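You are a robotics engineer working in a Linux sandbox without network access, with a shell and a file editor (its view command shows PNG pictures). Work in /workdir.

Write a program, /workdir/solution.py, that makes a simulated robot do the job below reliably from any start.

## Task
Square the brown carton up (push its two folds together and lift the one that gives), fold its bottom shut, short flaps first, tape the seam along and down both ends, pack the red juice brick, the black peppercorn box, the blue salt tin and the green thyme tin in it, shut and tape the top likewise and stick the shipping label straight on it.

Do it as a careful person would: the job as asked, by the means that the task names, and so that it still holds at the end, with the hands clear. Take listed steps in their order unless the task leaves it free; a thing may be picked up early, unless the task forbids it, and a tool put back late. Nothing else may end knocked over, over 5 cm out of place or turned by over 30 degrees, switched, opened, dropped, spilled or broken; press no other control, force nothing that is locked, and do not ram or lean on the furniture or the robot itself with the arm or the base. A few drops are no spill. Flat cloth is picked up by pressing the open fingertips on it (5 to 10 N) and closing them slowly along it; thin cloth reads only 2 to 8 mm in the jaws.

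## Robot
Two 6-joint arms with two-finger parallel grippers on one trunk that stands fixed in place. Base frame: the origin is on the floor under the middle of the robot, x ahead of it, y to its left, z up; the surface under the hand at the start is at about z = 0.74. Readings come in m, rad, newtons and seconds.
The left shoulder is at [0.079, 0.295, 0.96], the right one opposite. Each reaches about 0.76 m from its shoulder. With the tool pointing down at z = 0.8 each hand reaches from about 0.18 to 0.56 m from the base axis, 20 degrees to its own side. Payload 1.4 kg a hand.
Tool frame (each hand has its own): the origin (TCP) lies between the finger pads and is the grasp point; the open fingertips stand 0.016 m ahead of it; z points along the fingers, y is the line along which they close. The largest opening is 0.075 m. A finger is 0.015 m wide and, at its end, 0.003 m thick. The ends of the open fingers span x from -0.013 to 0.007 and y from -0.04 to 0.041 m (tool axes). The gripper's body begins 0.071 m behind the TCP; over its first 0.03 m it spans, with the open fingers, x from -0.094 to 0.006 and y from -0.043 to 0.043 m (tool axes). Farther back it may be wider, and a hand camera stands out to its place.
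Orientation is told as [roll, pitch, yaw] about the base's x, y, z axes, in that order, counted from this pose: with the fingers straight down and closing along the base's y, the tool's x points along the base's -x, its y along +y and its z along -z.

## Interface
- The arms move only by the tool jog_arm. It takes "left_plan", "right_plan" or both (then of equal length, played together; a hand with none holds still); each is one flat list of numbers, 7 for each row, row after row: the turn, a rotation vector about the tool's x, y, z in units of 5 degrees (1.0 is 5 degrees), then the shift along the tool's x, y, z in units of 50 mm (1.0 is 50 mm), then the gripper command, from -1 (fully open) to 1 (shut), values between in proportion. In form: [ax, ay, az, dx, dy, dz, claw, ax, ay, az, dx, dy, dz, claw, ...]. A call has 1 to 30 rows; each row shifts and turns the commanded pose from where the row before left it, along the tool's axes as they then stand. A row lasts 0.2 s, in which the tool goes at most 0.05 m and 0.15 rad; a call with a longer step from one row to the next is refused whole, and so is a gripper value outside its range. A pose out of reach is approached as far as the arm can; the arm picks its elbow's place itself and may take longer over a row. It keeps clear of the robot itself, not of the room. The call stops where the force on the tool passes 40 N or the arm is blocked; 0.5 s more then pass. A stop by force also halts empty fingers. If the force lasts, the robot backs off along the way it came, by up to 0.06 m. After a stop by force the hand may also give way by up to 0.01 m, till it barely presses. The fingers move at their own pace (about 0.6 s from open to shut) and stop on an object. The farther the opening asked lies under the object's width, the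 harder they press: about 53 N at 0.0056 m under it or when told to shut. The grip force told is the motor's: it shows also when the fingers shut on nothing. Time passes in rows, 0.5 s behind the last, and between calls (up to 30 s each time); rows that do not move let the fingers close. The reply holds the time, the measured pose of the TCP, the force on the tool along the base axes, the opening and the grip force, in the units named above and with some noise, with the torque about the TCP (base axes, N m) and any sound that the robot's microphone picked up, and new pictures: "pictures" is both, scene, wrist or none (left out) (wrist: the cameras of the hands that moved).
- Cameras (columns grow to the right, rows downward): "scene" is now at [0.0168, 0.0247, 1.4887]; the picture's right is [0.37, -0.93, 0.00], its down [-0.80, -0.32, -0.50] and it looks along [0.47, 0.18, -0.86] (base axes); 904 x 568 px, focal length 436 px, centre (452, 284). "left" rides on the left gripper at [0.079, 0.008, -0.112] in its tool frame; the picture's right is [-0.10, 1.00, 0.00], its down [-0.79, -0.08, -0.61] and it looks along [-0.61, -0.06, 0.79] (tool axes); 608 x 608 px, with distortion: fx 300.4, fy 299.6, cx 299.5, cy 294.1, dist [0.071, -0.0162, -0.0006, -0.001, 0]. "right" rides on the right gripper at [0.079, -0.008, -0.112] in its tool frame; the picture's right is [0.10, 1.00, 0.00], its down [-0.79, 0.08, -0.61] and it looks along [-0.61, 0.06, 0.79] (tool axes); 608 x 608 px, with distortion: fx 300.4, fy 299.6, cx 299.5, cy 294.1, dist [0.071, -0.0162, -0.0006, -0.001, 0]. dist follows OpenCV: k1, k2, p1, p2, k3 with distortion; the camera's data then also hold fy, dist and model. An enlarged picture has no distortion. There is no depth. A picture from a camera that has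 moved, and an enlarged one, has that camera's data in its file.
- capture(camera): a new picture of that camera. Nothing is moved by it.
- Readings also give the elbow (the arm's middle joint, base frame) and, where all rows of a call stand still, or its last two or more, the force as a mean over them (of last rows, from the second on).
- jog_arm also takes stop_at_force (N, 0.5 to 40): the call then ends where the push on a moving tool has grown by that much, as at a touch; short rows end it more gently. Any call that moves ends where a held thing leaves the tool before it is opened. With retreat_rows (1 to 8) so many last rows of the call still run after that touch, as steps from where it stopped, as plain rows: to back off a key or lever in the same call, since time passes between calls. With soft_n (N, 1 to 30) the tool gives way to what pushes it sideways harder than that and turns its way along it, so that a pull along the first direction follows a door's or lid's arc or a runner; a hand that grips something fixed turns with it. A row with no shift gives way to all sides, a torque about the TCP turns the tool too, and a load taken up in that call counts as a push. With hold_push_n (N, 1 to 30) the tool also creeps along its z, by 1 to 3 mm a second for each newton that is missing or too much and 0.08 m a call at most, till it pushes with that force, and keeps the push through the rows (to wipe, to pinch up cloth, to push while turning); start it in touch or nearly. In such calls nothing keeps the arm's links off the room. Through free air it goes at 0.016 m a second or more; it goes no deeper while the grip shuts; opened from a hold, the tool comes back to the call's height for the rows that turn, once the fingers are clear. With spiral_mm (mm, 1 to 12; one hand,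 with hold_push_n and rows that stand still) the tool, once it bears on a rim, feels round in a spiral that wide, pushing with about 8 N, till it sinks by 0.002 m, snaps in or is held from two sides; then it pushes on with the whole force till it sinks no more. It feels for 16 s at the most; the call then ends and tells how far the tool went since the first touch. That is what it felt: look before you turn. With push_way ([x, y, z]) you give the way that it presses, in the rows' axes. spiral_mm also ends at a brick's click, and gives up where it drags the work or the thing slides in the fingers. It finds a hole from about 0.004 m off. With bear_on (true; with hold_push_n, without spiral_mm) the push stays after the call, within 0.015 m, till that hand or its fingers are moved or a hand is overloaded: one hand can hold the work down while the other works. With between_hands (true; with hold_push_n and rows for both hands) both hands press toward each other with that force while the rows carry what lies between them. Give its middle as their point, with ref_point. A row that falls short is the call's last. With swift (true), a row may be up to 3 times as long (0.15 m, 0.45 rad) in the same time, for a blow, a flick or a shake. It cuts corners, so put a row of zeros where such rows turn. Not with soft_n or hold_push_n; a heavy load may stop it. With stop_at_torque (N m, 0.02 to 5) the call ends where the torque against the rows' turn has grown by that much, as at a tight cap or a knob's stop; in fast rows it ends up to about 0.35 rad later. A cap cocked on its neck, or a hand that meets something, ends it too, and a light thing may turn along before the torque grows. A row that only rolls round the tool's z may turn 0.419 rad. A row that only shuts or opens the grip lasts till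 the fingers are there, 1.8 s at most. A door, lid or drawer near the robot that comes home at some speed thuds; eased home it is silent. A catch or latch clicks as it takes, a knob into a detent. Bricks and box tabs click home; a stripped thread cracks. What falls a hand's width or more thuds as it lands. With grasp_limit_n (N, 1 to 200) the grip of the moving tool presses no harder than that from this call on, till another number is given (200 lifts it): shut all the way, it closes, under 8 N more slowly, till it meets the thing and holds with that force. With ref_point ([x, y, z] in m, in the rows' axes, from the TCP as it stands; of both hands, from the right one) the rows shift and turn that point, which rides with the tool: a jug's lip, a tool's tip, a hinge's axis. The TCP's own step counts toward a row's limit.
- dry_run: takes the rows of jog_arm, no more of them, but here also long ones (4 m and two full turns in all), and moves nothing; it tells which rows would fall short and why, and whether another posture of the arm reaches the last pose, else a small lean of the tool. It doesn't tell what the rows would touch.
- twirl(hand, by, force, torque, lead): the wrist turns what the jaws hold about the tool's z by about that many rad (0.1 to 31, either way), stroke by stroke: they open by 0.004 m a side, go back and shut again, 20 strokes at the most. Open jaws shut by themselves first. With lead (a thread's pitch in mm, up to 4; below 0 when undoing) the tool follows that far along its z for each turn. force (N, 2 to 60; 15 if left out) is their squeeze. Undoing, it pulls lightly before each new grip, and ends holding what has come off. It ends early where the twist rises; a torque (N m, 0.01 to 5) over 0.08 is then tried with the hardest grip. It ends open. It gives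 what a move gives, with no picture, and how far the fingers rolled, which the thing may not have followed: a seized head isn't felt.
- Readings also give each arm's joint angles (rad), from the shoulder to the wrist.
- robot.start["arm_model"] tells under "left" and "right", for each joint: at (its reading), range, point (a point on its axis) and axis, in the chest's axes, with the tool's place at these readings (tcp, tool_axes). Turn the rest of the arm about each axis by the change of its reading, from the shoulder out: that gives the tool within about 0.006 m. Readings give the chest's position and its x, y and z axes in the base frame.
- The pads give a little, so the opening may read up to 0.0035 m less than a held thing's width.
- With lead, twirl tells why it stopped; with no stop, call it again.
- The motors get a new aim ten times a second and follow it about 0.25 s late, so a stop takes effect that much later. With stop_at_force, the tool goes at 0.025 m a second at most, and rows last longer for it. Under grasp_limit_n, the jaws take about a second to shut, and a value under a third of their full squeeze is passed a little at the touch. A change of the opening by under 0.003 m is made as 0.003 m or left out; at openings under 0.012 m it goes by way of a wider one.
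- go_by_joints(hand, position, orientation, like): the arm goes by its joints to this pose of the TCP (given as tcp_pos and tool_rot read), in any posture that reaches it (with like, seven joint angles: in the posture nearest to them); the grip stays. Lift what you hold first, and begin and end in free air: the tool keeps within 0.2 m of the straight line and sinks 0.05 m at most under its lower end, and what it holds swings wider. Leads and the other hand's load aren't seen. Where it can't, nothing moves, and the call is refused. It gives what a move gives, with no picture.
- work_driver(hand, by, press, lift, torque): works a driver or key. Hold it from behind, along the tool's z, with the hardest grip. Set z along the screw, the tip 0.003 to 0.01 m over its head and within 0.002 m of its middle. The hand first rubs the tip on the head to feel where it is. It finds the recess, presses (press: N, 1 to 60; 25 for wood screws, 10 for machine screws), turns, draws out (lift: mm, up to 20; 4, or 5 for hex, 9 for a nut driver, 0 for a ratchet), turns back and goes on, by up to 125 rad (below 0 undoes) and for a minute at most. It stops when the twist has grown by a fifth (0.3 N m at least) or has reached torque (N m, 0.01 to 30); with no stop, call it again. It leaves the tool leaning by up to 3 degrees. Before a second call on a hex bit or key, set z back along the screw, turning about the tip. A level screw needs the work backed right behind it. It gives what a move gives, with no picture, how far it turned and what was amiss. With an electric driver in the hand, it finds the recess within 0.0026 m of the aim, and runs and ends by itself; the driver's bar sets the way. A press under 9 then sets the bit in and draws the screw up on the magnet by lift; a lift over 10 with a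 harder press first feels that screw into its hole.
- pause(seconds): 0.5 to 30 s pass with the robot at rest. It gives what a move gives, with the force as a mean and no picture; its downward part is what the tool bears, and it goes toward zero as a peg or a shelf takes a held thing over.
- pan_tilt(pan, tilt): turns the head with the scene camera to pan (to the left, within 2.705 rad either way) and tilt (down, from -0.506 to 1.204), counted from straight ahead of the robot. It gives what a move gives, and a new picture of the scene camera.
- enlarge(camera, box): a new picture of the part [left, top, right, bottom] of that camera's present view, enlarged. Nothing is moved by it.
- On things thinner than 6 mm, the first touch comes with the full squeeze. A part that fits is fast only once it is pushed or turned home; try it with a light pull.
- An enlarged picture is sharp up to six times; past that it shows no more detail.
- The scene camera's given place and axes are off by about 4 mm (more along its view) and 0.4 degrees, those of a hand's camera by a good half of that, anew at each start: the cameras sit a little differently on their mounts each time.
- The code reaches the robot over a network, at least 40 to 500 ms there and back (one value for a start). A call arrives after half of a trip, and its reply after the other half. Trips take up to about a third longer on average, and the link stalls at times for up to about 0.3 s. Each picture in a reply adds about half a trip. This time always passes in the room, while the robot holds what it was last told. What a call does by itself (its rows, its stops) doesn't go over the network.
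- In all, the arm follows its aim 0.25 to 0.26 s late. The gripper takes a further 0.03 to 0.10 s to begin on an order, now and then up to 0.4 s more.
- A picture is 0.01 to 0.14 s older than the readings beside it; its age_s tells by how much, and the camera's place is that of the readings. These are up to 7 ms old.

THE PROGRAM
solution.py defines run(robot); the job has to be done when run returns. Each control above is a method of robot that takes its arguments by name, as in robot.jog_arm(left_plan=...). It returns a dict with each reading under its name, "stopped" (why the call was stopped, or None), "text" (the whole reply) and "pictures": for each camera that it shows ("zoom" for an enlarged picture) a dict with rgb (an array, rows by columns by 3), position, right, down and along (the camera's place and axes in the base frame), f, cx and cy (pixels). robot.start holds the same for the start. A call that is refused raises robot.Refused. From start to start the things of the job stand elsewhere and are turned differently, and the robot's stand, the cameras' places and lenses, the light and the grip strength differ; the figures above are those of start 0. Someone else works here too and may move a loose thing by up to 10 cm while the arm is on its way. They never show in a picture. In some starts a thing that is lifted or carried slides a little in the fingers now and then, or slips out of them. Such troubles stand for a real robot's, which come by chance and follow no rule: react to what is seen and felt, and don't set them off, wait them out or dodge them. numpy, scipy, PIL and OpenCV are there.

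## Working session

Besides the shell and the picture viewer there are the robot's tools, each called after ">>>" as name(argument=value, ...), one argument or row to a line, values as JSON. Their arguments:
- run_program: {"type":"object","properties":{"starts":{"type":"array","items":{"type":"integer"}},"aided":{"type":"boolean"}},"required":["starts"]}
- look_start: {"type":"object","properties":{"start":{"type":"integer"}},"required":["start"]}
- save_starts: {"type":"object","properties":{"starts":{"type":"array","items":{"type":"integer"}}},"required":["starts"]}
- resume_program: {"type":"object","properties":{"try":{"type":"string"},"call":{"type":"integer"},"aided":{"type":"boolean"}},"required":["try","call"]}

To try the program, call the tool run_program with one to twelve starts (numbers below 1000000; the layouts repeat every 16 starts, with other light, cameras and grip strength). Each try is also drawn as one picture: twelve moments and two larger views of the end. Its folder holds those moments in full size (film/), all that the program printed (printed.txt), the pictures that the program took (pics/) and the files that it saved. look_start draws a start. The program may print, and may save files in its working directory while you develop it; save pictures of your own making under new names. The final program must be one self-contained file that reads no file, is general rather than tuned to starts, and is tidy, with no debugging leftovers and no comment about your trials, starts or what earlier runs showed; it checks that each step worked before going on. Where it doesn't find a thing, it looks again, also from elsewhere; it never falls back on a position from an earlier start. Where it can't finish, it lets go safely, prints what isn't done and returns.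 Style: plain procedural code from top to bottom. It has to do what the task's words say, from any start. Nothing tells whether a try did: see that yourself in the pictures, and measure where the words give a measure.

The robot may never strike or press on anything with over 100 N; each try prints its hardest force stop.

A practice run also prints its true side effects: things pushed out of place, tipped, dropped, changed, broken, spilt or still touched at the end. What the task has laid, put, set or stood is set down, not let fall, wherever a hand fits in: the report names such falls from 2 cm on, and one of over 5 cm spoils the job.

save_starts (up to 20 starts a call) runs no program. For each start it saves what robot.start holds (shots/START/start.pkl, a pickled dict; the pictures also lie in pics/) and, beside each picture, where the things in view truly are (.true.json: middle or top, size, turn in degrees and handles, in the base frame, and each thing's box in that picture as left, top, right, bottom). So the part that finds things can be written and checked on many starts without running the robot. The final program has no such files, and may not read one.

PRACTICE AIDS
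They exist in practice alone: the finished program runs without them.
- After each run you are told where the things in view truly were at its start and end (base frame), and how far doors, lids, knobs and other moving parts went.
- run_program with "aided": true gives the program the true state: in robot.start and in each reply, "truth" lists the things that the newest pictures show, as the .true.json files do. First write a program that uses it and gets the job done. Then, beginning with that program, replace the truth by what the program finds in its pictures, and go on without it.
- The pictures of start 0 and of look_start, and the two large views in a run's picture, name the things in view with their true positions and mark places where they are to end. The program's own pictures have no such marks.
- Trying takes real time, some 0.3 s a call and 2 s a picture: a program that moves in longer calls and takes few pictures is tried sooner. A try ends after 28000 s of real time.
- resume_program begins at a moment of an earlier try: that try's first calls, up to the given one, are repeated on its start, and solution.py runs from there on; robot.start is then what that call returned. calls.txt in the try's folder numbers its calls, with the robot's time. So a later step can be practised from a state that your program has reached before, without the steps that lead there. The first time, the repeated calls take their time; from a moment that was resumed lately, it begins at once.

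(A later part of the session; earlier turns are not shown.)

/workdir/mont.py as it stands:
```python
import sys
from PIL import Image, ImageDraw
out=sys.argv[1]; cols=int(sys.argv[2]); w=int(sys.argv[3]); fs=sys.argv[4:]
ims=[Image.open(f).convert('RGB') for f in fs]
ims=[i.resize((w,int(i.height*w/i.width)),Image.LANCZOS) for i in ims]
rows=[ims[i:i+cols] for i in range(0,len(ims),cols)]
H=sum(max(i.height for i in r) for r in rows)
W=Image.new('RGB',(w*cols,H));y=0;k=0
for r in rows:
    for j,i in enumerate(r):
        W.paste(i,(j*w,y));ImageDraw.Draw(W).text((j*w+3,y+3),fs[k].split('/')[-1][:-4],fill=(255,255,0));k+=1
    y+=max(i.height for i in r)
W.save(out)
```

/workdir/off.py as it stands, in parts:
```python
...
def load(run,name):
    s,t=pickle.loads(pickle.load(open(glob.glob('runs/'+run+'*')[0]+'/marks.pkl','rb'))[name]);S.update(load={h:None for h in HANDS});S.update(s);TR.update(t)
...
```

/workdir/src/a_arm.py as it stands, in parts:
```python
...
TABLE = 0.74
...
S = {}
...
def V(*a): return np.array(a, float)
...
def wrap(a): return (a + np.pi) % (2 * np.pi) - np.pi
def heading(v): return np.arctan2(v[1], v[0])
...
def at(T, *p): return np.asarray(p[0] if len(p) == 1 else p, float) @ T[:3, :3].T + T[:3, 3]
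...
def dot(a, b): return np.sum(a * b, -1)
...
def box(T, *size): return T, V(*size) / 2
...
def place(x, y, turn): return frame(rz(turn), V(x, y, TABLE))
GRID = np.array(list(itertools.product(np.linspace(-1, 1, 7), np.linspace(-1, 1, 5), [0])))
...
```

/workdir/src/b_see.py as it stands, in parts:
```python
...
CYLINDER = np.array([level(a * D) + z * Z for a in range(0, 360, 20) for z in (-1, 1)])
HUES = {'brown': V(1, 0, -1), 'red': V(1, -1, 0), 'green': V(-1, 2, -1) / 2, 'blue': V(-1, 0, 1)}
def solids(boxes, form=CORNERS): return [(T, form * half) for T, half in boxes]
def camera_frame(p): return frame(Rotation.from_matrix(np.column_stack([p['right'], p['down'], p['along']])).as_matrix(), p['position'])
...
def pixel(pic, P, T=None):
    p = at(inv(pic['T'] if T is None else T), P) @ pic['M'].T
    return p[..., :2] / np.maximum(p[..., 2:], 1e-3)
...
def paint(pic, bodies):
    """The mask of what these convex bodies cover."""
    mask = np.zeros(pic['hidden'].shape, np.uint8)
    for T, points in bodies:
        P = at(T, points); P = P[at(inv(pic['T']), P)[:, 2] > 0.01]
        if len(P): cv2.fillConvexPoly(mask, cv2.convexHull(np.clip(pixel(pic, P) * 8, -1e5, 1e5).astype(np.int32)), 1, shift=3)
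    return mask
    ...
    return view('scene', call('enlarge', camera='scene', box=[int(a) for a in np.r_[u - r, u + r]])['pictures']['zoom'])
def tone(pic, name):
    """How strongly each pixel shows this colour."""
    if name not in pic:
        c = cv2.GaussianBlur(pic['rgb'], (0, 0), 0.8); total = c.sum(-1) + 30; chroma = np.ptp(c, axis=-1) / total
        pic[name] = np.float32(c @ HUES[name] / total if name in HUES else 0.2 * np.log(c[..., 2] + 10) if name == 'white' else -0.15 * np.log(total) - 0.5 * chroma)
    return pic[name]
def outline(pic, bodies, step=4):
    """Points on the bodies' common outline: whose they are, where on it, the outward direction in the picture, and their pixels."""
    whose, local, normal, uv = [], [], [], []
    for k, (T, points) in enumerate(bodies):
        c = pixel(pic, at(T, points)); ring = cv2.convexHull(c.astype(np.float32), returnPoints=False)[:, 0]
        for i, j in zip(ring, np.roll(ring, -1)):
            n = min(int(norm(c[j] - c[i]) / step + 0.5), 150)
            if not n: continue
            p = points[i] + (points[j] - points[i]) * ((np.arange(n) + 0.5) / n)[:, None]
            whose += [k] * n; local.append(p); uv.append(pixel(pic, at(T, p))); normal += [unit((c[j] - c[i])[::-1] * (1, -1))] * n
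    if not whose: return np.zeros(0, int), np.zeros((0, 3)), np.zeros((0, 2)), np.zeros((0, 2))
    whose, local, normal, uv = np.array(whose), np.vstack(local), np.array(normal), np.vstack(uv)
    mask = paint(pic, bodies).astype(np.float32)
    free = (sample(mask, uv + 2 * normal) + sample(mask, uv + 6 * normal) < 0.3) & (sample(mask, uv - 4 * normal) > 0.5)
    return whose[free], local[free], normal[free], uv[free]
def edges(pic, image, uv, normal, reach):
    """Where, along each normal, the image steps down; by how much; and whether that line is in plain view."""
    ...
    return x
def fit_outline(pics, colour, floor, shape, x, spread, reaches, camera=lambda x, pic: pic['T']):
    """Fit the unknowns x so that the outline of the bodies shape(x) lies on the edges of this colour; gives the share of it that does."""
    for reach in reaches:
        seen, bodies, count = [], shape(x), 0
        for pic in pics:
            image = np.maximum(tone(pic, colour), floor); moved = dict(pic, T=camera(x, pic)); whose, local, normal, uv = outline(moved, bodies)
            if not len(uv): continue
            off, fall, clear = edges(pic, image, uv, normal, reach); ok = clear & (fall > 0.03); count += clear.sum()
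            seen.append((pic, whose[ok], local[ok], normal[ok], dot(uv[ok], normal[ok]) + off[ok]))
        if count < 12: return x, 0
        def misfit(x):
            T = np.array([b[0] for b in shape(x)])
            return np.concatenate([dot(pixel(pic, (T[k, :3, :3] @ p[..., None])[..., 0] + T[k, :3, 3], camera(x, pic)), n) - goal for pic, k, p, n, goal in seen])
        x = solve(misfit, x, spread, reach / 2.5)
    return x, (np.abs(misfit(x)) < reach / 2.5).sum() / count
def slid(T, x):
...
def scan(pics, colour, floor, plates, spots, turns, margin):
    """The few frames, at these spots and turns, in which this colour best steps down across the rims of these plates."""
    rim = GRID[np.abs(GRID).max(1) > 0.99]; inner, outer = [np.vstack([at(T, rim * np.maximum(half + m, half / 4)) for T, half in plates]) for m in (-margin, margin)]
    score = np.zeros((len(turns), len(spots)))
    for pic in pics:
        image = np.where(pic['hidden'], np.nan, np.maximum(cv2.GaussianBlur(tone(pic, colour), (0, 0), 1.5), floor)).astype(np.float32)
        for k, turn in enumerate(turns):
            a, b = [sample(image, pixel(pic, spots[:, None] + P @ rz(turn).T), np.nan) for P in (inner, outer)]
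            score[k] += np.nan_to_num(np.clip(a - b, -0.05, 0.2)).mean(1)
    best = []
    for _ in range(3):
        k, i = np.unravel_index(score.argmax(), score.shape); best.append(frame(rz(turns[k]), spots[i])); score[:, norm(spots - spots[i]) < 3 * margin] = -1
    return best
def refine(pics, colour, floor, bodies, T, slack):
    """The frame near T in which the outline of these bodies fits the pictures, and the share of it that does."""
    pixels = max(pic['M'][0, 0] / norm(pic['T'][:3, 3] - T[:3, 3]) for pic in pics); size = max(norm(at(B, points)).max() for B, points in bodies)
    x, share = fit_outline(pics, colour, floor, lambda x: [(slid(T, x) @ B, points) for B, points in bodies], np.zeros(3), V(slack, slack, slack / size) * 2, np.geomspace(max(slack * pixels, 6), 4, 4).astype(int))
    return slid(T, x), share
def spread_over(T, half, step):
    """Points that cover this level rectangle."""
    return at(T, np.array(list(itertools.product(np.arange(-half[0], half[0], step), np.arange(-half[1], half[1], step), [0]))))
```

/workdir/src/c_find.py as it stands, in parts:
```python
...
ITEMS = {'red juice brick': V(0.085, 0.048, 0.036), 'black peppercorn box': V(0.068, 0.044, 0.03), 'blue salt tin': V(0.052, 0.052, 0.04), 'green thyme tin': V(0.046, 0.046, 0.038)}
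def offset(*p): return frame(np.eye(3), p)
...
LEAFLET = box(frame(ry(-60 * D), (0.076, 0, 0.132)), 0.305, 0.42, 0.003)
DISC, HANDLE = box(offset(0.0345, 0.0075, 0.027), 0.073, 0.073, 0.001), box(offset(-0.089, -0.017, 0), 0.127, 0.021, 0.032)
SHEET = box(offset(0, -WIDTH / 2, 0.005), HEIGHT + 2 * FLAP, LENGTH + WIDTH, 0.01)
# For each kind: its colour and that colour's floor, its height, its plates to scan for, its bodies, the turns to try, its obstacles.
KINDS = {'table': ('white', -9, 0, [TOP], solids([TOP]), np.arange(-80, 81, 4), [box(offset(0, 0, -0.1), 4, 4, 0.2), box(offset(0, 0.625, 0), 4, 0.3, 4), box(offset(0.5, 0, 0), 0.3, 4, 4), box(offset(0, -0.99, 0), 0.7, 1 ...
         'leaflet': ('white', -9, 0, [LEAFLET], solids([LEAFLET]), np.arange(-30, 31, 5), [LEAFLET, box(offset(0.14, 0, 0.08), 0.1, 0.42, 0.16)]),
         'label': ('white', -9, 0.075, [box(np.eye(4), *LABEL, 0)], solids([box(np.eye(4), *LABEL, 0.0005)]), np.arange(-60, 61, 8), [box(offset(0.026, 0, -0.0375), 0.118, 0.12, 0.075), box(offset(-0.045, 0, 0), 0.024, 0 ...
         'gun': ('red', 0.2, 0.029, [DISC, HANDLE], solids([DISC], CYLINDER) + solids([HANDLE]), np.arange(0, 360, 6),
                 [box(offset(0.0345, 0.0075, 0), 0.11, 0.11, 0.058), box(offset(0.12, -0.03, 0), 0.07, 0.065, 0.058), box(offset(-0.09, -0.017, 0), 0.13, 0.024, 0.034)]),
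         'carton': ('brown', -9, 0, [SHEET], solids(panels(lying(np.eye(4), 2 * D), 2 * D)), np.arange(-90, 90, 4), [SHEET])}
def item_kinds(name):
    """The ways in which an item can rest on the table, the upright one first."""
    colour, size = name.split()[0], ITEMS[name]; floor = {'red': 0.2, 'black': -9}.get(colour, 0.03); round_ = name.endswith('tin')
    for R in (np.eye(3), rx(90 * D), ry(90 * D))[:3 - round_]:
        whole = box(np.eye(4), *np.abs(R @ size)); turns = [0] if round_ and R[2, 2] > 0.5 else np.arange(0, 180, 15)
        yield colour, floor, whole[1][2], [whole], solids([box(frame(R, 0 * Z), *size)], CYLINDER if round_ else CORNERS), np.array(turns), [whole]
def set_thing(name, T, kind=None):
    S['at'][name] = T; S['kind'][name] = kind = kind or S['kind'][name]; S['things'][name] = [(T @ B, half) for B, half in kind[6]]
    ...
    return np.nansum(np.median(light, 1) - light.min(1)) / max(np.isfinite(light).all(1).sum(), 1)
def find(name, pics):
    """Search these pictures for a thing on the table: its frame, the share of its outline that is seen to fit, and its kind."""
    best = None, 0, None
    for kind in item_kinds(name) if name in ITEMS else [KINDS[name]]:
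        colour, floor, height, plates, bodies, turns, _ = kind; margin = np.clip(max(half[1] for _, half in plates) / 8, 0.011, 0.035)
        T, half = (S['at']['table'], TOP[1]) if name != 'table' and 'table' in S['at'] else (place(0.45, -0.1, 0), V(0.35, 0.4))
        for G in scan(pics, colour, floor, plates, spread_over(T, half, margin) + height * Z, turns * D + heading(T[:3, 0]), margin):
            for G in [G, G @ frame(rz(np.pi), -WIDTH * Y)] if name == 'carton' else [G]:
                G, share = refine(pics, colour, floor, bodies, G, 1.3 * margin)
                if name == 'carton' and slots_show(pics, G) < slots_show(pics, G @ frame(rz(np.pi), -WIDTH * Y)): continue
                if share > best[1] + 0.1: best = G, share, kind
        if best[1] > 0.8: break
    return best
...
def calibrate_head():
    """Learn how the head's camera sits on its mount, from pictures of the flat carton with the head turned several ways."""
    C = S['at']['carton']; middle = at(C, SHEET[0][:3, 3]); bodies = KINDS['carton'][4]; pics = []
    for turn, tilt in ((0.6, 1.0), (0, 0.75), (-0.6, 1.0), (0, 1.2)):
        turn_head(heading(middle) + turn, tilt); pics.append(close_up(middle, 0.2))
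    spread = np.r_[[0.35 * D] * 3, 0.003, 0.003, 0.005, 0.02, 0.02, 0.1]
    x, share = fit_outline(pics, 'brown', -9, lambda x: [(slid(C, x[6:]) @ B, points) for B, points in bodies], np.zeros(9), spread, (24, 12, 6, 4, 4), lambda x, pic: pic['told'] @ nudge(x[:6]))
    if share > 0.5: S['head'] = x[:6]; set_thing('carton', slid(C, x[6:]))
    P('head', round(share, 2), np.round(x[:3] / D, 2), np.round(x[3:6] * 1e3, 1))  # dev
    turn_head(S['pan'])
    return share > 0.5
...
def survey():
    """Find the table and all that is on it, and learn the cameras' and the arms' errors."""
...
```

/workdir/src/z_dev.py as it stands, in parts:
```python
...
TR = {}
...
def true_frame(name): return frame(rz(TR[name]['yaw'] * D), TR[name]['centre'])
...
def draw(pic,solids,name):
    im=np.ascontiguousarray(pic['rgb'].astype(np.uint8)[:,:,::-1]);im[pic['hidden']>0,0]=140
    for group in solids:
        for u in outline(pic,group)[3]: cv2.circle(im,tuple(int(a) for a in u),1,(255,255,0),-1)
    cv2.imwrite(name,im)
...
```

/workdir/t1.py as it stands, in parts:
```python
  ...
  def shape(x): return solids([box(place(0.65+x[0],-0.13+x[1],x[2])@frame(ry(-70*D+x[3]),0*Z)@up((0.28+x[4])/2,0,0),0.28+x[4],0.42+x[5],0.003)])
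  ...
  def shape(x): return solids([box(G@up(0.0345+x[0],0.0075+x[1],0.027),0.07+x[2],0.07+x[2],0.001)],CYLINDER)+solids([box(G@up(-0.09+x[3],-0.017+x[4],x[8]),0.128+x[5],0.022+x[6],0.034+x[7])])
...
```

```bash
cd /workdir && cat > t2.py <<'E'
import json,glob,time,sys,pickle
for f in sorted(glob.glob('src/[a-c]*.py'))+['src/z_dev.py']: exec(open(f).read())
def P(*a): print(*a)
for i in map(int,sys.argv[1:]):
    pics,tr,s=pickle.load(open(glob.glob(f'runs/0[78][90]_start{i}/survey.pkl')[0],'rb'));TR.clear();TR.update(tr);S.update(s)
    for p in pics: p['rgb']=p['rgb'].astype(np.float32)
    out=[];t=time.time();set_thing('carton',S['at']['carton'],KINDS['carton'])
    for n in ('table','leaflet','label','gun',*ITEMS):
        T,s,k=find(n,pics)
        if T is None: out.append(n+' none');continue
        set_thing(n,T,k);tr=TR.get({'gun': 'red tape gun', 'label': 'shipping label', 'carton': 'brown carton'}.get(n,n))
        out.append('%s %.2f %s'%(n.split()[0][:3],s,'(%.2f %.2f %.0f)'%(*T[:2,3],heading(T[:3,0])/D) if not tr or n=='leaflet' else '[%d %d %d %.0f]'%(*(T[:3,3]-tr['centre'])*1e3,0 if 'tin' in n else (wrap(2*(heading(T[:3,0])-tr['yaw']*D-np.pi/2*(n=='label')))/2)/D)))
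    print(i,*out,'%.1fs'%(time.time()-t))
    draw(pics[2],[[(S['at'][n]@B,p) for B,p in S['kind'][n][4]] for n in S['at']],'v/f%d.png'%i)
E
python - <<'E'
s=open('/workdir/src/b_see.py').read()
s=s.replace("""    rim = GRID[np.abs(GRID).max(1) > 0.99]; inner, outer = [np.vstack([at(T, rim * np.maximum(half + m, half / 4)) for T, half in plates]) for m in (-margin, margin)]
""","""    rim = GRID[np.abs(GRID).max(1) > 0.99]; rim = np.vstack([rim, rim * np.where(np.abs(rim) < 1, 0.6, 1)])
    inner, outer = [np.vstack([at(T, rim * np.maximum(half + m, half / 4)) for T, half in plates]) for m in (-margin, margin)]
""")
s=s.replace("""        seen, bodies, count = [], shape(x), 0""","""        seen, bodies, count = [], shape(x), 0""")
s=s.replace("ok = clear & (fall > 0.03); count += clear.sum()","ok = clear & (fall > 0.03); count += clear.sum()")
open('/workdir/src/b_see.py','w').write(s)
s=open('/workdir/src/c_find.py').read()
s=s.replace("""def find(name, pics):
    \"\"\"Search these pictures for a thing on the table: its frame, the share of its outline that is seen to fit, and its kind.\"\"\"
    best = None, 0, None
""","""def without_others(name, pics):
    \"\"\"These pictures with the other things hidden that stand up from the table.\"\"\"
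    others = [b for n in S['at'] if n not in (name, 'table') and (n != 'carton' or 'K' in S) for b in (solids(S['things'][n]) if n != 'gun' else [(S['at'][n] @ B, p) for B, p in KINDS[n][4]])]
    return [dict(pic, hidden=pic['hidden'] | paint(pic, others)) for pic in pics]
def find(name, pics):
    \"\"\"Search these pictures for a thing on the table: its frame, the share of its outline that is seen to fit, and its kind.\"\"\"
    best = None, 0, None; pics = without_others(name, pics)
""")
s=s.replace("np.arange(-80, 81, 4), [box(offset(0, 0, -0.1)","np.arange(-60, 61, 3), [box(offset(0, 0, -0.1)")
s=s.replace("(place(0.45, -0.1, 0), V(0.35, 0.4))","(place(0.45, -0.15, 0), V(0.35, 0.4))")
open('/workdir/src/c_find.py','w').write(s)
E
python t2.py 0 1 2 3 4 5 6 7 8 9 12 14;  python mont.py v/a.png 3 640 v/f{0,1,2,3,4,5,6,7,8,9,12,14}.png
```

```text
0 tab 0.37 (0.59 -0.11 0) lea 0.96 (0.68 -0.23 10) lab 1.00 [0 1 0 -0] gun 0.61 (0.45 -0.33 13) red 0.46 [6 4 6 0] bla 0.47 [-52 -918 7 -73] blu 0.62 [-2 0 6 0] gre 0.78 [0 1 0 0] 19.0s
1 tab 0.71 (0.59 0.01 -0) lea 0.97 (0.66 -0.13 9) lab 1.00 [1 0 0 0] gun 0.61 [1 1 0 3] red 0.54 [4 2 0 -2] bla 0.37 [-4 15 0 88] blu 0.95 [2 0 0 0] gre 0.88 [2 0 0 0] 17.3s
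2 tab 0.61 (0.63 -0.38 45) lea 0.18 (0.52 -0.07 72) lab 1.00 [-2 1 0 0] gun 0.75 (0.54 0.02 25) red 0.23 [27 -30 6 13] bla 1.00 [-1 3 0 0] blu 0.89 [1 2 0 0] green thyme tin none 16.4s
3 tab 0.67 (0.59 -0.04 0) lea 0.95 (0.68 -0.08 0) lab 1.00 [-2 0 0 -0] gun 0.67 [-1 4 0 0] red 0.66 [3 2 6 -0] bla 0.66 [169 94 19 -18] blue salt tin none gre 0.93 [0 0 0 0] 18.0s
4 tab 0.64 (0.64 0.00 0) lea 0.93 (0.75 -0.10 -6) lab 1.00 [0 0 0 -0] gun 0.66 [0 4 0 0] red 0.37 [3 -3 0 -9] bla 0.38 [219 -624 0 -28] blu 0.97 [2 0 0 0] gre 0.96 [1 0 0 0] 16.4s
5 tab 0.13 (0.63 -0.33 -0) lea 0.95 (0.65 -0.10 -0) lab 0.35 [-167 -618 0 11] gun 0.87 (0.41 -0.38 13) red 0.12 [24 -22 0 85] bla 0.61 [-4 -862 7 10] blu 0.94 [0 1 0 0] green thyme tin none 16.8s
6 tab 0.50 (0.68 -0.23 -1) lea 0.88 (0.80 -0.01 0) lab 0.38 [-303 -114 0 0] gun 0.68 (0.55 -0.28 10) red 0.62 [-32 -27 0 66] bla 0.52 [126 -822 7 -53] blu 0.15 [-129 -877 6 0] gre 0.60 [-84 -937 0 0] 16.8s
7 tab 0.61 (0.32 -0.04 0) lea 0.94 (0.66 -0.09 -0) lab 1.00 [0 1 0 -0] gun 0.72 (0.39 -0.36 25) red 0.43 [7 3 0 -0] bla 0.59 [-209 -106 19 -56] blue salt tin none gre 0.88 [0 0 0 0] 16.5s
8 tab 0.22 (0.60 -0.26 45) lea 0.22 (0.34 -0.12 48) lab 0.50 [-112 -303 0 89] gun none red juice brick none bla 0.59 [79 -568 7 70] blue salt tin none green thyme tin none 16.2s
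9 tab 0.15 (0.75 -0.11 45) lea 0.24 (0.34 -0.11 47) lab 0.30 [147 -334 0 -84] gun none red 0.29 [5 15 0 -88] bla 0.39 [148 -226 0 55] blue salt tin none green thyme tin none 15.9s
12 tab 0.61 (0.59 0.01 0) lea 0.76 (0.67 -0.15 1) lab 1.00 [0 0 0 0] gun 0.58 [1 2 0 3] red 0.39 [14 3 0 -2] bla 0.41 [267 -680 0 54] blu 0.75 [3 3 0 0] gre 0.50 [0 0 0 0] 16.1s
14 tab 0.62 (0.69 -0.04 0) lea 0.98 (0.78 -0.16 2) lab 1.00 [-2 0 0 0] gun 0.67 (0.59 -0.34 27) red 0.28 [2 12 0 2] bla 0.36 [-8 13 0 88] blu 0.91 [1 1 0 0] gre 0.93 [2 0 0 0] 14.5s
```

View /workdir/v/a.png

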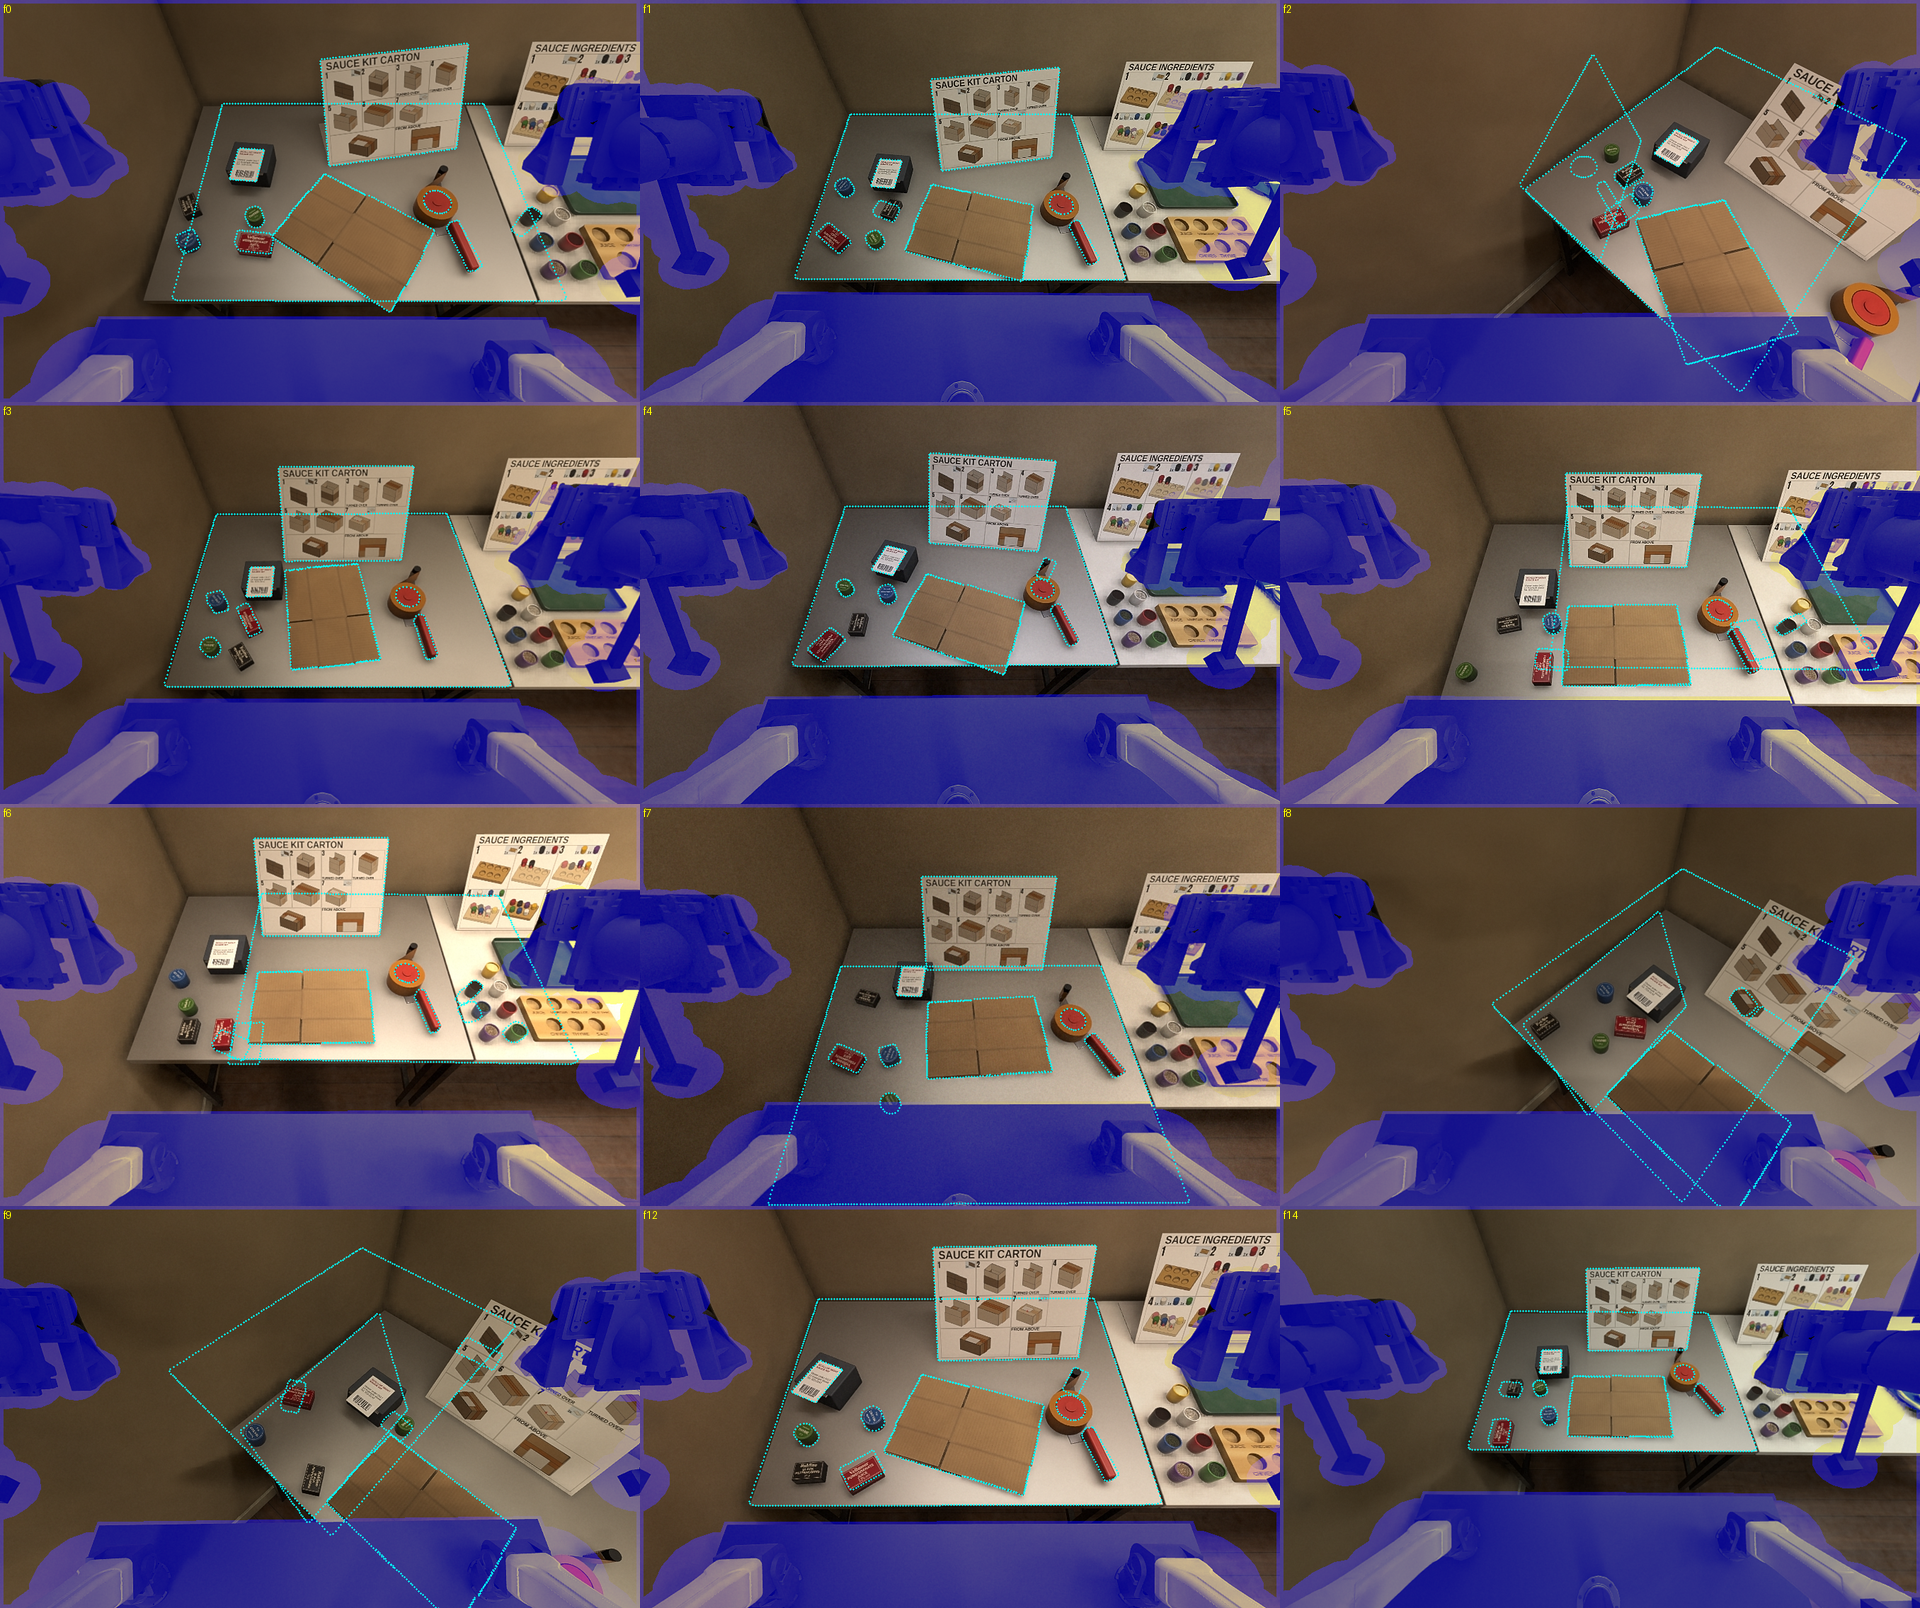

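```bash
cd /workdir && python - <<'E'
s=open('/workdir/src/b_see.py').read()
a=s.index('def tone(');b=s.index('def outline(')
s=s[:a]+'''def tone(pic, name):
    """How strongly each pixel shows this colour; the print on the items is filled in."""
    if name not in pic:
        c = cv2.GaussianBlur(pic['rgb'], (0, 0), 0.8); total = c.sum(-1) + 30
        image = np.float32(c @ HUES[name] / total if name in HUES else np.log(c + 10) @ SHADES[name])
        size = int(0.006 * pic['M'][0, 0] / (pic['T'][2, 3] - TABLE)) * 2 + 1
        pic[name] = image if name in ('brown', 'white', 'grey') else cv2.morphologyEx(image, cv2.MORPH_CLOSE, cv2.getStructuringElement(cv2.MORPH_ELLIPSE, (size, size)))
    return pic[name]
'''+s[b:]
s=s.replace("""'blue': V(-1, 0, 1)}""","""'blue': V(-1, 0, 1)}
SHADES = {'white': V(0, 0, 0.2), 'grey': V(-0.6, 0, 0.9), 'black': V(-0.1, -0.05, -0.05)}""")
s=s.replace("""        seen, bodies, count = [], shape(x), 0""","""        seen, bodies, count, whole = [], shape(x), 0, 0""")
s=s.replace("count += clear.sum()","count += clear.sum(); whole = max(whole, len(uv))")
s=s.replace(".sum() / count",".sum() / max(count, whole / 3)")
open('/workdir/src/b_see.py','w').write(s)
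s=open('/workdir/src/c_find.py').read()
s=s.replace("'table': ('white'","'table': ('grey'")
s=s.replace(""" and (n != 'carton' or 'K' in S) for b in (solids(S['things'][n]) if n != 'gun' else [(S['at'][n] @ B, p) for B, p in KINDS[n][4]])]""",""" for b in solids(S['things'][n])]""")
s=s.replace("DISC, HANDLE = box(offset(0.0345, 0.0075, 0.027), 0.073, 0.073, 0.001),","ROLL, HANDLE = box(offset(0.0345, 0.0075, 0), 0.11, 0.11, 0.05),")
s=s.replace("'gun': ('red', 0.2, 0.029, [DISC, HANDLE], solids([DISC], CYLINDER)","'gun': ('brown', 0.15, 0.029, [ROLL, HANDLE], solids([ROLL], CYLINDER)")
open('/workdir/src/c_find.py','w').write(s)
E
python t2.py 0 1 2 3 4 5 >/tmp/a & python t2.py 6 7 8 9 12 14 > /tmp/b; wait; cat /tmp/a /tmp/b
```

```text
0 tab 0.35 (0.59 -0.16 0) lea 0.96 (0.68 -0.23 10) lab 1.00 [0 1 0 -0] gun 0.61 (0.45 -0.32 10) red 0.26 [3 5 0 -15] bla 0.45 [-23 -180 0 -7] blu 0.12 [14 -916 0 0] gre 0.59 [-147 -825 0 0] 17.1s
1 tab 0.67 (0.59 0.00 0) lea 0.97 (0.66 -0.13 9) lab 1.00 [1 0 0 0] gun 0.59 [4 0 0 -2] red 0.53 [4 2 0 -2] bla 0.43 [-96 40 0 54] blu 0.92 [2 0 0 0] green thyme tin none 17.7s
2 tab 0.67 (0.45 -0.38 -45) lea 0.36 (0.32 -0.00 -45) lab 1.00 [-1 0 0 -0] gun 0.54 (0.17 -0.55 -63) red juice brick none bla 0.58 [14 -387 0 72] blue salt tin none green thyme tin none 17.4s
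3 tab 0.68 (0.58 -0.04 -0) lea 0.91 (0.68 -0.08 0) lab 1.00 [-2 0 0 -0] gun 0.59 [3 3 0 -0] red 0.66 [2 3 6 1] bla 0.78 [0 0 0 -0] blu 0.91 [0 0 0 0] gre 0.86 [0 0 0 0] 15.4s
4 tab 0.68 (0.64 0.01 0) lea 0.93 (0.75 -0.10 -6) lab 1.00 [0 0 0 -0] gun 0.53 [5 0 0 -2] red 0.42 [4 2 0 -1] bla 0.97 [1 0 0 2] blu 0.97 [2 0 0 0] gre 0.96 [1 0 0 0] 13.9s
5 tab 0.79 (0.53 -0.04 0) lea 0.95 (0.65 -0.10 -0) lab 1.00 [-1 0 0 0] gun 0.57 (0.41 -0.38 8) red 0.45 [-11 -22 0 89] bla 0.81 [0 0 0 2] blu 0.90 [4 1 0 0] gre 0.57 [-1 0 0 0] 15.6s
6 tab 0.58 (0.68 0.06 1) lea 0.88 (0.80 -0.01 0) lab 1.00 [0 0 0 -0] gun 0.59 (0.56 -0.28 11) red 0.38 [-3 -5 0 1] bla 0.49 [57 15 7 3] blu 0.83 [1 0 0 0] green thyme tin none 15.8s
7 tab 0.78 (0.53 -0.04 0) lea 0.93 (0.66 -0.09 -0) lab 1.00 [0 0 0 0] gun 0.56 (0.39 -0.36 25) red 0.68 [1 5 6 -0] bla 0.70 [-211 -105 19 -27] blue salt tin none gre 0.96 [-1 0 0 0] 16.1s
8 tab 0.82 (0.35 -0.34 -45) lea 0.96 (0.39 -0.47 -45) lab 1.00 [2 0 0 0] gun 0.23 (0.47 -0.20 -80) red 0.76 [6 3 0 -0] bla 0.83 [2 0 0 -1] blu 0.88 [4 0 0 0] gre 0.95 [3 0 0 0] 13.9s
9 tab 0.80 (0.35 -0.34 -45) lea 0.95 (0.39 -0.47 -45) lab 1.00 [1 2 0 0] gun 0.25 (0.55 -0.05 -86) red 0.48 [1 7 0 8] bla 0.97 [1 1 0 0] blu 0.90 [2 3 0 0] gre 0.76 [0 1 0 0] 15.3s
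12 tab 0.11 (0.70 -0.06 45) lea 0.76 (0.67 -0.15 1) lab 1.00 [0 0 0 0] gun 0.59 [5 4 0 0] red 0.41 [0 -5 0 -1] bla 0.55 [-102 -290 0 -4] blu 0.80 [3 3 0 0] gre 0.16 [383 -1010 0 0] 16.5s
14 tab 0.68 (0.68 -0.04 1) lea 0.98 (0.78 -0.16 2) lab 1.00 [-2 0 0 0] gun 0.57 (0.59 -0.34 25) red 0.29 [2 12 0 2] bla 0.64 [-135 -146 19 36] blue salt tin none gre 0.94 [1 0 0 0] 16.3s
```

```bash
cd /workdir && cat > t4.py <<'E'
import json,glob,time,sys,pickle
for f in sorted(glob.glob('src/[a-c]*.py'))+['src/z_dev.py']: exec(open(f).read())
rows=[]
for i in map(int,sys.argv[1:]):
    pics,tr,s=pickle.load(open(glob.glob(f'runs/0[78][90]_start{i}/survey.pkl')[0],'rb'));TR.clear();TR.update(tr);S.update(s)
    for p in pics: p['rgb']=p['rgb'].astype(np.float32)
    p=pics[2];row=[]
    for n in ('red juice brick','black peppercorn box','red tape gun'):
        T=true_frame(n);k=KINDS['gun'] if 'gun' in n else next(item_kinds(n));u=pixel(p,T[:3,3]).astype(int);r=90 if 'gun' in n else 36;z=288/2/r
        uv=outline(p,[(T@B,q) for B,q in k[4]])[3]
        t=tone(p,k[0])[u[1]-r:u[1]+r,u[0]-r:u[0]+r];t=np.clip((t-t.min())/np.ptp(t)*255,0,255)
        for im in (p['rgb'][u[1]-r:u[1]+r,u[0]-r:u[0]+r,::-1],np.dstack([t]*3)):
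            im=cv2.resize(im.astype(np.uint8),(288,288),interpolation=cv2.INTER_CUBIC)
            for a in uv: cv2.circle(im,tuple(((a-u+r+0.5)*z).astype(int).tolist()),1,(255,255,0),-1)
            row.append(im)
    rows.append(np.hstack(row))
cv2.imwrite('v/a.png',np.vstack(rows))
E
python t4.py 1 4 12
```

```text
(no output)
```

View /workdir/v/a.png

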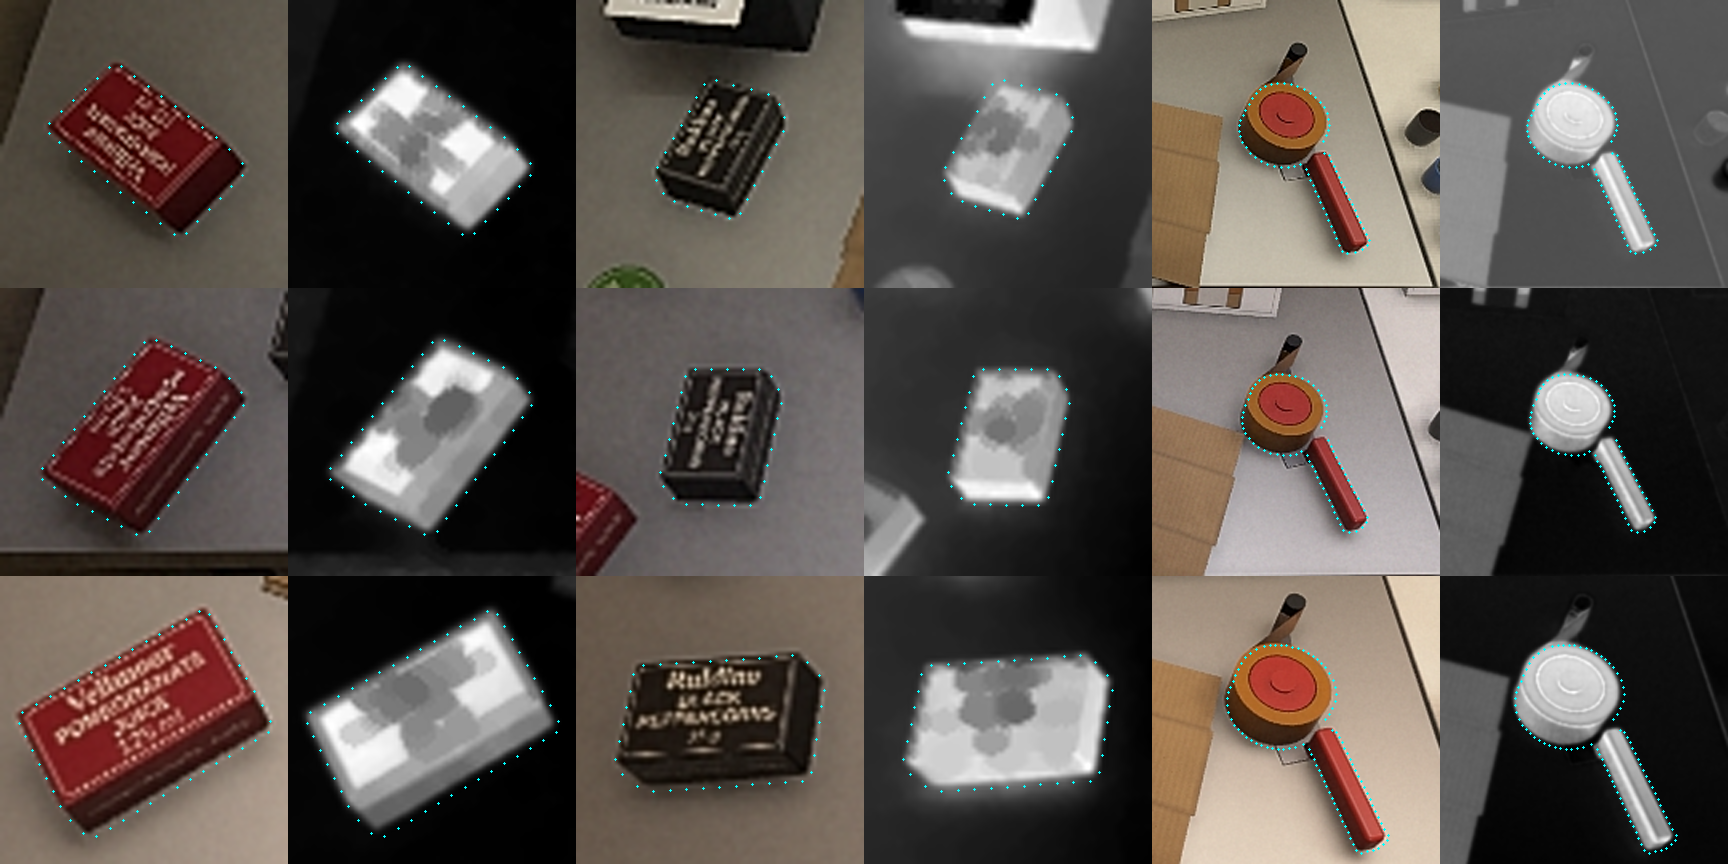

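```bash
cd /workdir && python - <<'E'
s=open('/workdir/src/b_see.py').read()
a=s.index('def tone(');b=s.index('def outline(')
s=s[:a]+'''def tone(pic, name):
    """How strongly each pixel shows this colour; the print on the items is filled in."""
    if name not in pic:
        c = cv2.GaussianBlur(pic['rgb'], (0, 0), 0.8) + 10; size = int(0.006 * pic['M'][0, 0] / (pic['T'][2, 3] - TABLE)) * 2 + 1
        image = np.float32(-0.14 * np.log(c.max(-1)) if name == 'black' else c @ V(1, 0, -1) / c.sum(-1) if name == 'brown' else np.log(c) @ HUES[name])
        pic[name] = image if name in ('brown', 'white', 'grey') else cv2.morphologyEx(image, cv2.MORPH_CLOSE, cv2.getStructuringElement(cv2.MORPH_ELLIPSE, (size, size)))
    return pic[name]
'''+s[b:]
a=s.index('HUES =');b=s.index('def solids')
s=s[:a]+"HUES = {'white': V(0, 0, 0.2), 'grey': V(-0.9, 0, 1.2), 'red': V(0.11, -0.15, 0), 'green': V(-0.08, 0.19, -0.16), 'blue': V(-0.18, 0, 0.14)}\n"+s[b:]
s=s.replace("colour, floor, ","colour, ").replace("image = np.maximum(tone(pic, colour), floor); moved","moved").replace("edges(pic, image, uv, normal, reach); ok","edges(pic, tone(pic, colour), uv, normal, reach); ok")
s=s.replace("np.maximum(cv2.GaussianBlur(tone(pic, colour), (0, 0), 1.5), floor)","cv2.GaussianBlur(tone(pic, colour), (0, 0), 1.5)")
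s=s.replace("seen, bodies, count, whole = [], shape(x), 0, 0","seen, strength, bodies, count, whole = [], [], shape(x), 0, 0")
s=s.replace("dot(uv[ok], normal[ok]) + off[ok]))","dot(uv[ok], normal[ok]) + off[ok])); strength += list(np.minimum(fall[ok] / 0.07, 1))")
s=s.replace("(np.abs(misfit(x)) < reach / 2.5).sum() /","dot(np.abs(misfit(x)) < reach / 2, strength) /")
s=s.replace("""    score = np.zeros((len(turns), len(spots)))
""","""    score, seen = np.zeros((2, len(turns), len(spots)))
""")
s=s.replace("""score[k] += np.nan_to_num(np.clip(a - b, -0.05, 0.2)).mean(1)
    best = []""","""score[k] += np.nan_to_num(np.clip(a - b, -0.05, 0.2)).sum(1); seen[k] += np.isfinite(a - b).sum(1)
    best = []; score /= np.sqrt(seen + 1)""")
open('/workdir/src/b_see.py','w').write(s)
s=open('/workdir/src/c_find.py').read()
s=s.replace("colour, floor, ","colour, ").replace("'brown', -9,","'brown',").replace("'white', -9,","'white',").replace("'grey', -9,","'grey',").replace("'brown', 0.15,","'brown',")
s=s.replace("""floor = {'red': 0.2, 'black': -9}.get(colour, 0.03); ""","").replace("its colour and that colour's floor","its colour")
s=s.replace("kind[6]","kind[5]").replace("KINDS['carton'][4]","KINDS['carton'][3]")
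s=s.replace("box(offset(0.0345, 0.0075, 0), 0.11, 0.11, 0.05), box(offset(-0.089, -0.017, 0), 0.127, 0.021, 0.032)","box(offset(0.0345, 0.0075, 0), 0.108, 0.108, 0.048), box(offset(-0.089, -0.017, 0), 0.125, 0.019, 0.028)")
open('/workdir/src/c_find.py','w').write(s)
E
sed -i "s/\[n\]\[4\]/[n][3]/" t2.py
python t2.py 0 1 2 3 4 5 >/tmp/a & python t2.py 6 7 8 9 12 14 > /tmp/b; wait; cat /tmp/a /tmp/b
```

```text
0 tab 0.21 (0.61 -0.04 5) lea 0.94 (0.68 -0.23 10) lab 1.00 [0 1 0 -0] gun 0.96 (0.45 -0.33 10) red 0.67 [1 0 0 1] bla 0.54 [1 2 0 -0] blu 0.80 [1 1 0 0] gre 0.84 [0 1 0 0] 17.1s
1 tab 0.64 (0.59 0.01 1) lea 0.94 (0.66 -0.13 9) lab 1.00 [1 0 0 0] gun 0.98 [3 1 0 0] red 0.81 [2 0 0 -1] bla 0.43 [13 8 0 90] blu 0.95 [1 0 0 0] gre 0.89 [1 0 0 0] 14.6s
2 tab 0.72 (0.45 -0.38 -45) lea 0.44 (0.56 -0.58 -46) lab 1.00 [-2 1 0 -0] gun 0.92 (0.18 -0.54 -77) red 0.73 [0 0 0 0] bla 0.65 [13 -387 0 72] blu 0.83 [0 0 0 0] gre 0.86 [-1 0 0 0] 15.7s
3 tab 0.77 (0.58 -0.04 -0) lea 0.94 (0.68 -0.08 0) lab 1.00 [-2 0 0 -0] gun 0.96 [1 2 0 1] red 0.55 [1 1 0 -1] bla 0.64 [0 0 0 -0] blu 0.87 [-1 0 0 0] gre 0.79 [-1 0 0 0] 16.5s
4 tab 0.74 (0.64 0.01 0) lea 0.94 (0.75 -0.10 -6) lab 1.00 [0 0 0 -0] gun 0.98 [3 2 0 1] red 0.81 [-1 -3 6 -1] bla 0.94 [1 0 0 1] blu 0.91 [2 0 0 0] gre 0.84 [0 0 0 0] 12.9s
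5 tab 0.83 (0.53 -0.04 -0) lea 0.95 (0.65 -0.10 -0) lab 1.00 [-1 0 0 0] gun 0.98 (0.41 -0.38 11) red 0.71 [0 0 0 1] bla 0.87 [0 0 0 1] blu 0.85 [0 0 0 0] gre 0.79 [-1 1 0 0] 14.6s
6 tab 0.69 (0.68 0.06 1) lea 0.95 (0.80 -0.01 0) lab 1.00 [0 0 0 -0] gun 0.97 (0.56 -0.28 11) red 0.59 [2 0 0 3] bla 0.61 [2 0 0 -2] blu 0.88 [1 0 0 0] gre 0.81 [0 0 0 0] 15.7s
7 tab 0.83 (0.53 -0.04 0) lea 0.90 (0.66 -0.09 -0) lab 1.00 [0 1 0 0] gun 0.96 (0.39 -0.36 25) red 0.48 [3 2 0 -2] bla 0.36 [10 -10 0 -88] blu 0.81 [1 1 0 0] gre 0.74 [0 0 0 0] 16.3s
8 tab 0.84 (0.35 -0.34 -45) lea 0.86 (0.39 -0.47 -45) lab 1.00 [2 0 0 0] gun 0.34 (0.54 -0.10 -2) red 0.71 [-3 0 6 1] bla 0.72 [2 0 0 -0] blu 0.85 [3 0 0 0] gre 0.79 [1 0 0 0] 16.3s
9 tab 0.82 (0.35 -0.34 -45) lea 0.88 (0.39 -0.47 -45) lab 1.00 [1 2 0 0] gun 0.21 (0.47 0.07 128) red 0.80 [-15 18 0 -87] bla 0.95 [1 1 0 0] blue salt tin none gre 0.89 [1 1 0 0] 14.2s
12 tab 0.16 (0.63 -0.09 14) lea 0.83 (0.67 -0.15 1) lab 1.00 [0 0 0 0] gun 0.97 [4 2 0 1] red 0.88 [-1 -1 6 -1] bla 0.56 [-102 -181 0 -4] blu 0.80 [2 1 0 0] gre 0.54 [124 -978 0 0] 16.8s
14 tab 0.78 (0.68 -0.04 1) lea 0.91 (0.78 -0.16 2) lab 1.00 [-2 0 0 0] gun 0.98 (0.59 -0.34 28) red 0.72 [0 0 0 3] bla 0.37 [6 -89 0 27] blu 0.88 [0 0 0 0] gre 0.22 [-8 95 4 0] 16.5s
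```

```bash
cd /workdir && cat > t5.py <<'E'
import json,glob,time,sys,pickle
for f in sorted(glob.glob('src/[a-c]*.py'))+['src/z_dev.py']: exec(open(f).read())
ims=[]
for i in map(int,sys.argv[1:]):
    pics,tr,s=pickle.load(open(glob.glob(f'runs/0[78][90]_start{i}/survey.pkl')[0],'rb'));TR.clear();TR.update(tr);S.update(s)
    for p in pics: p['rgb']=p['rgb'].astype(np.float32)
    pics=without_others('table',pics);k=KINDS['table']
    for G in scan(pics,'grey',k[2],spread_over(place(0.45,-0.15,0),V(.35,.4),0.035),k[4]*D,0.035)+[place(0.59,0,0)]:
        T,s=refine(pics,'grey',k[3],G,0.045);print(i,np.round(G[:2,3],3),round(heading(G[:3,0])/D),np.round(T[:2,3],3),round(heading(T[:3,0])/D),round(s,2))
    t=tone(pics[2],'grey');ims.append(np.where(pics[2]['hidden'],0,np.clip((t-0.5)*200,0,255)))
cv2.imwrite('v/a.png',np.hstack(ims))
E
python t5.py 0 12
```

```text
0 [ 0.625 -0.025] 9 [ 0.607 -0.038] 5 0.21
0 [ 0.415 -0.13 ] -27 [ 0.426 -0.144] -24 0.14
0 [ 0.52  -0.165] -12 [ 0.516 -0.178] -11 0.19
0 [0.59 0.  ] 0 [ 0.587 -0.045] 0 0.65
12 [ 0.625 -0.095] 12 [ 0.634 -0.089] 14 0.16
12 [ 0.52 -0.2 ] -9 [ 0.525 -0.189] -8 0.23
12 [0.625 0.045] 9 [0.609 0.034] 8 0.16
12 [0.59 0.  ] 0 [0.588 0.008] 0 0.71[ WARN:0@0.929] global loadsave.cpp:1063 imwrite_ Unsupported depth image for selected encoder is fallbacked to CV_8U.
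```

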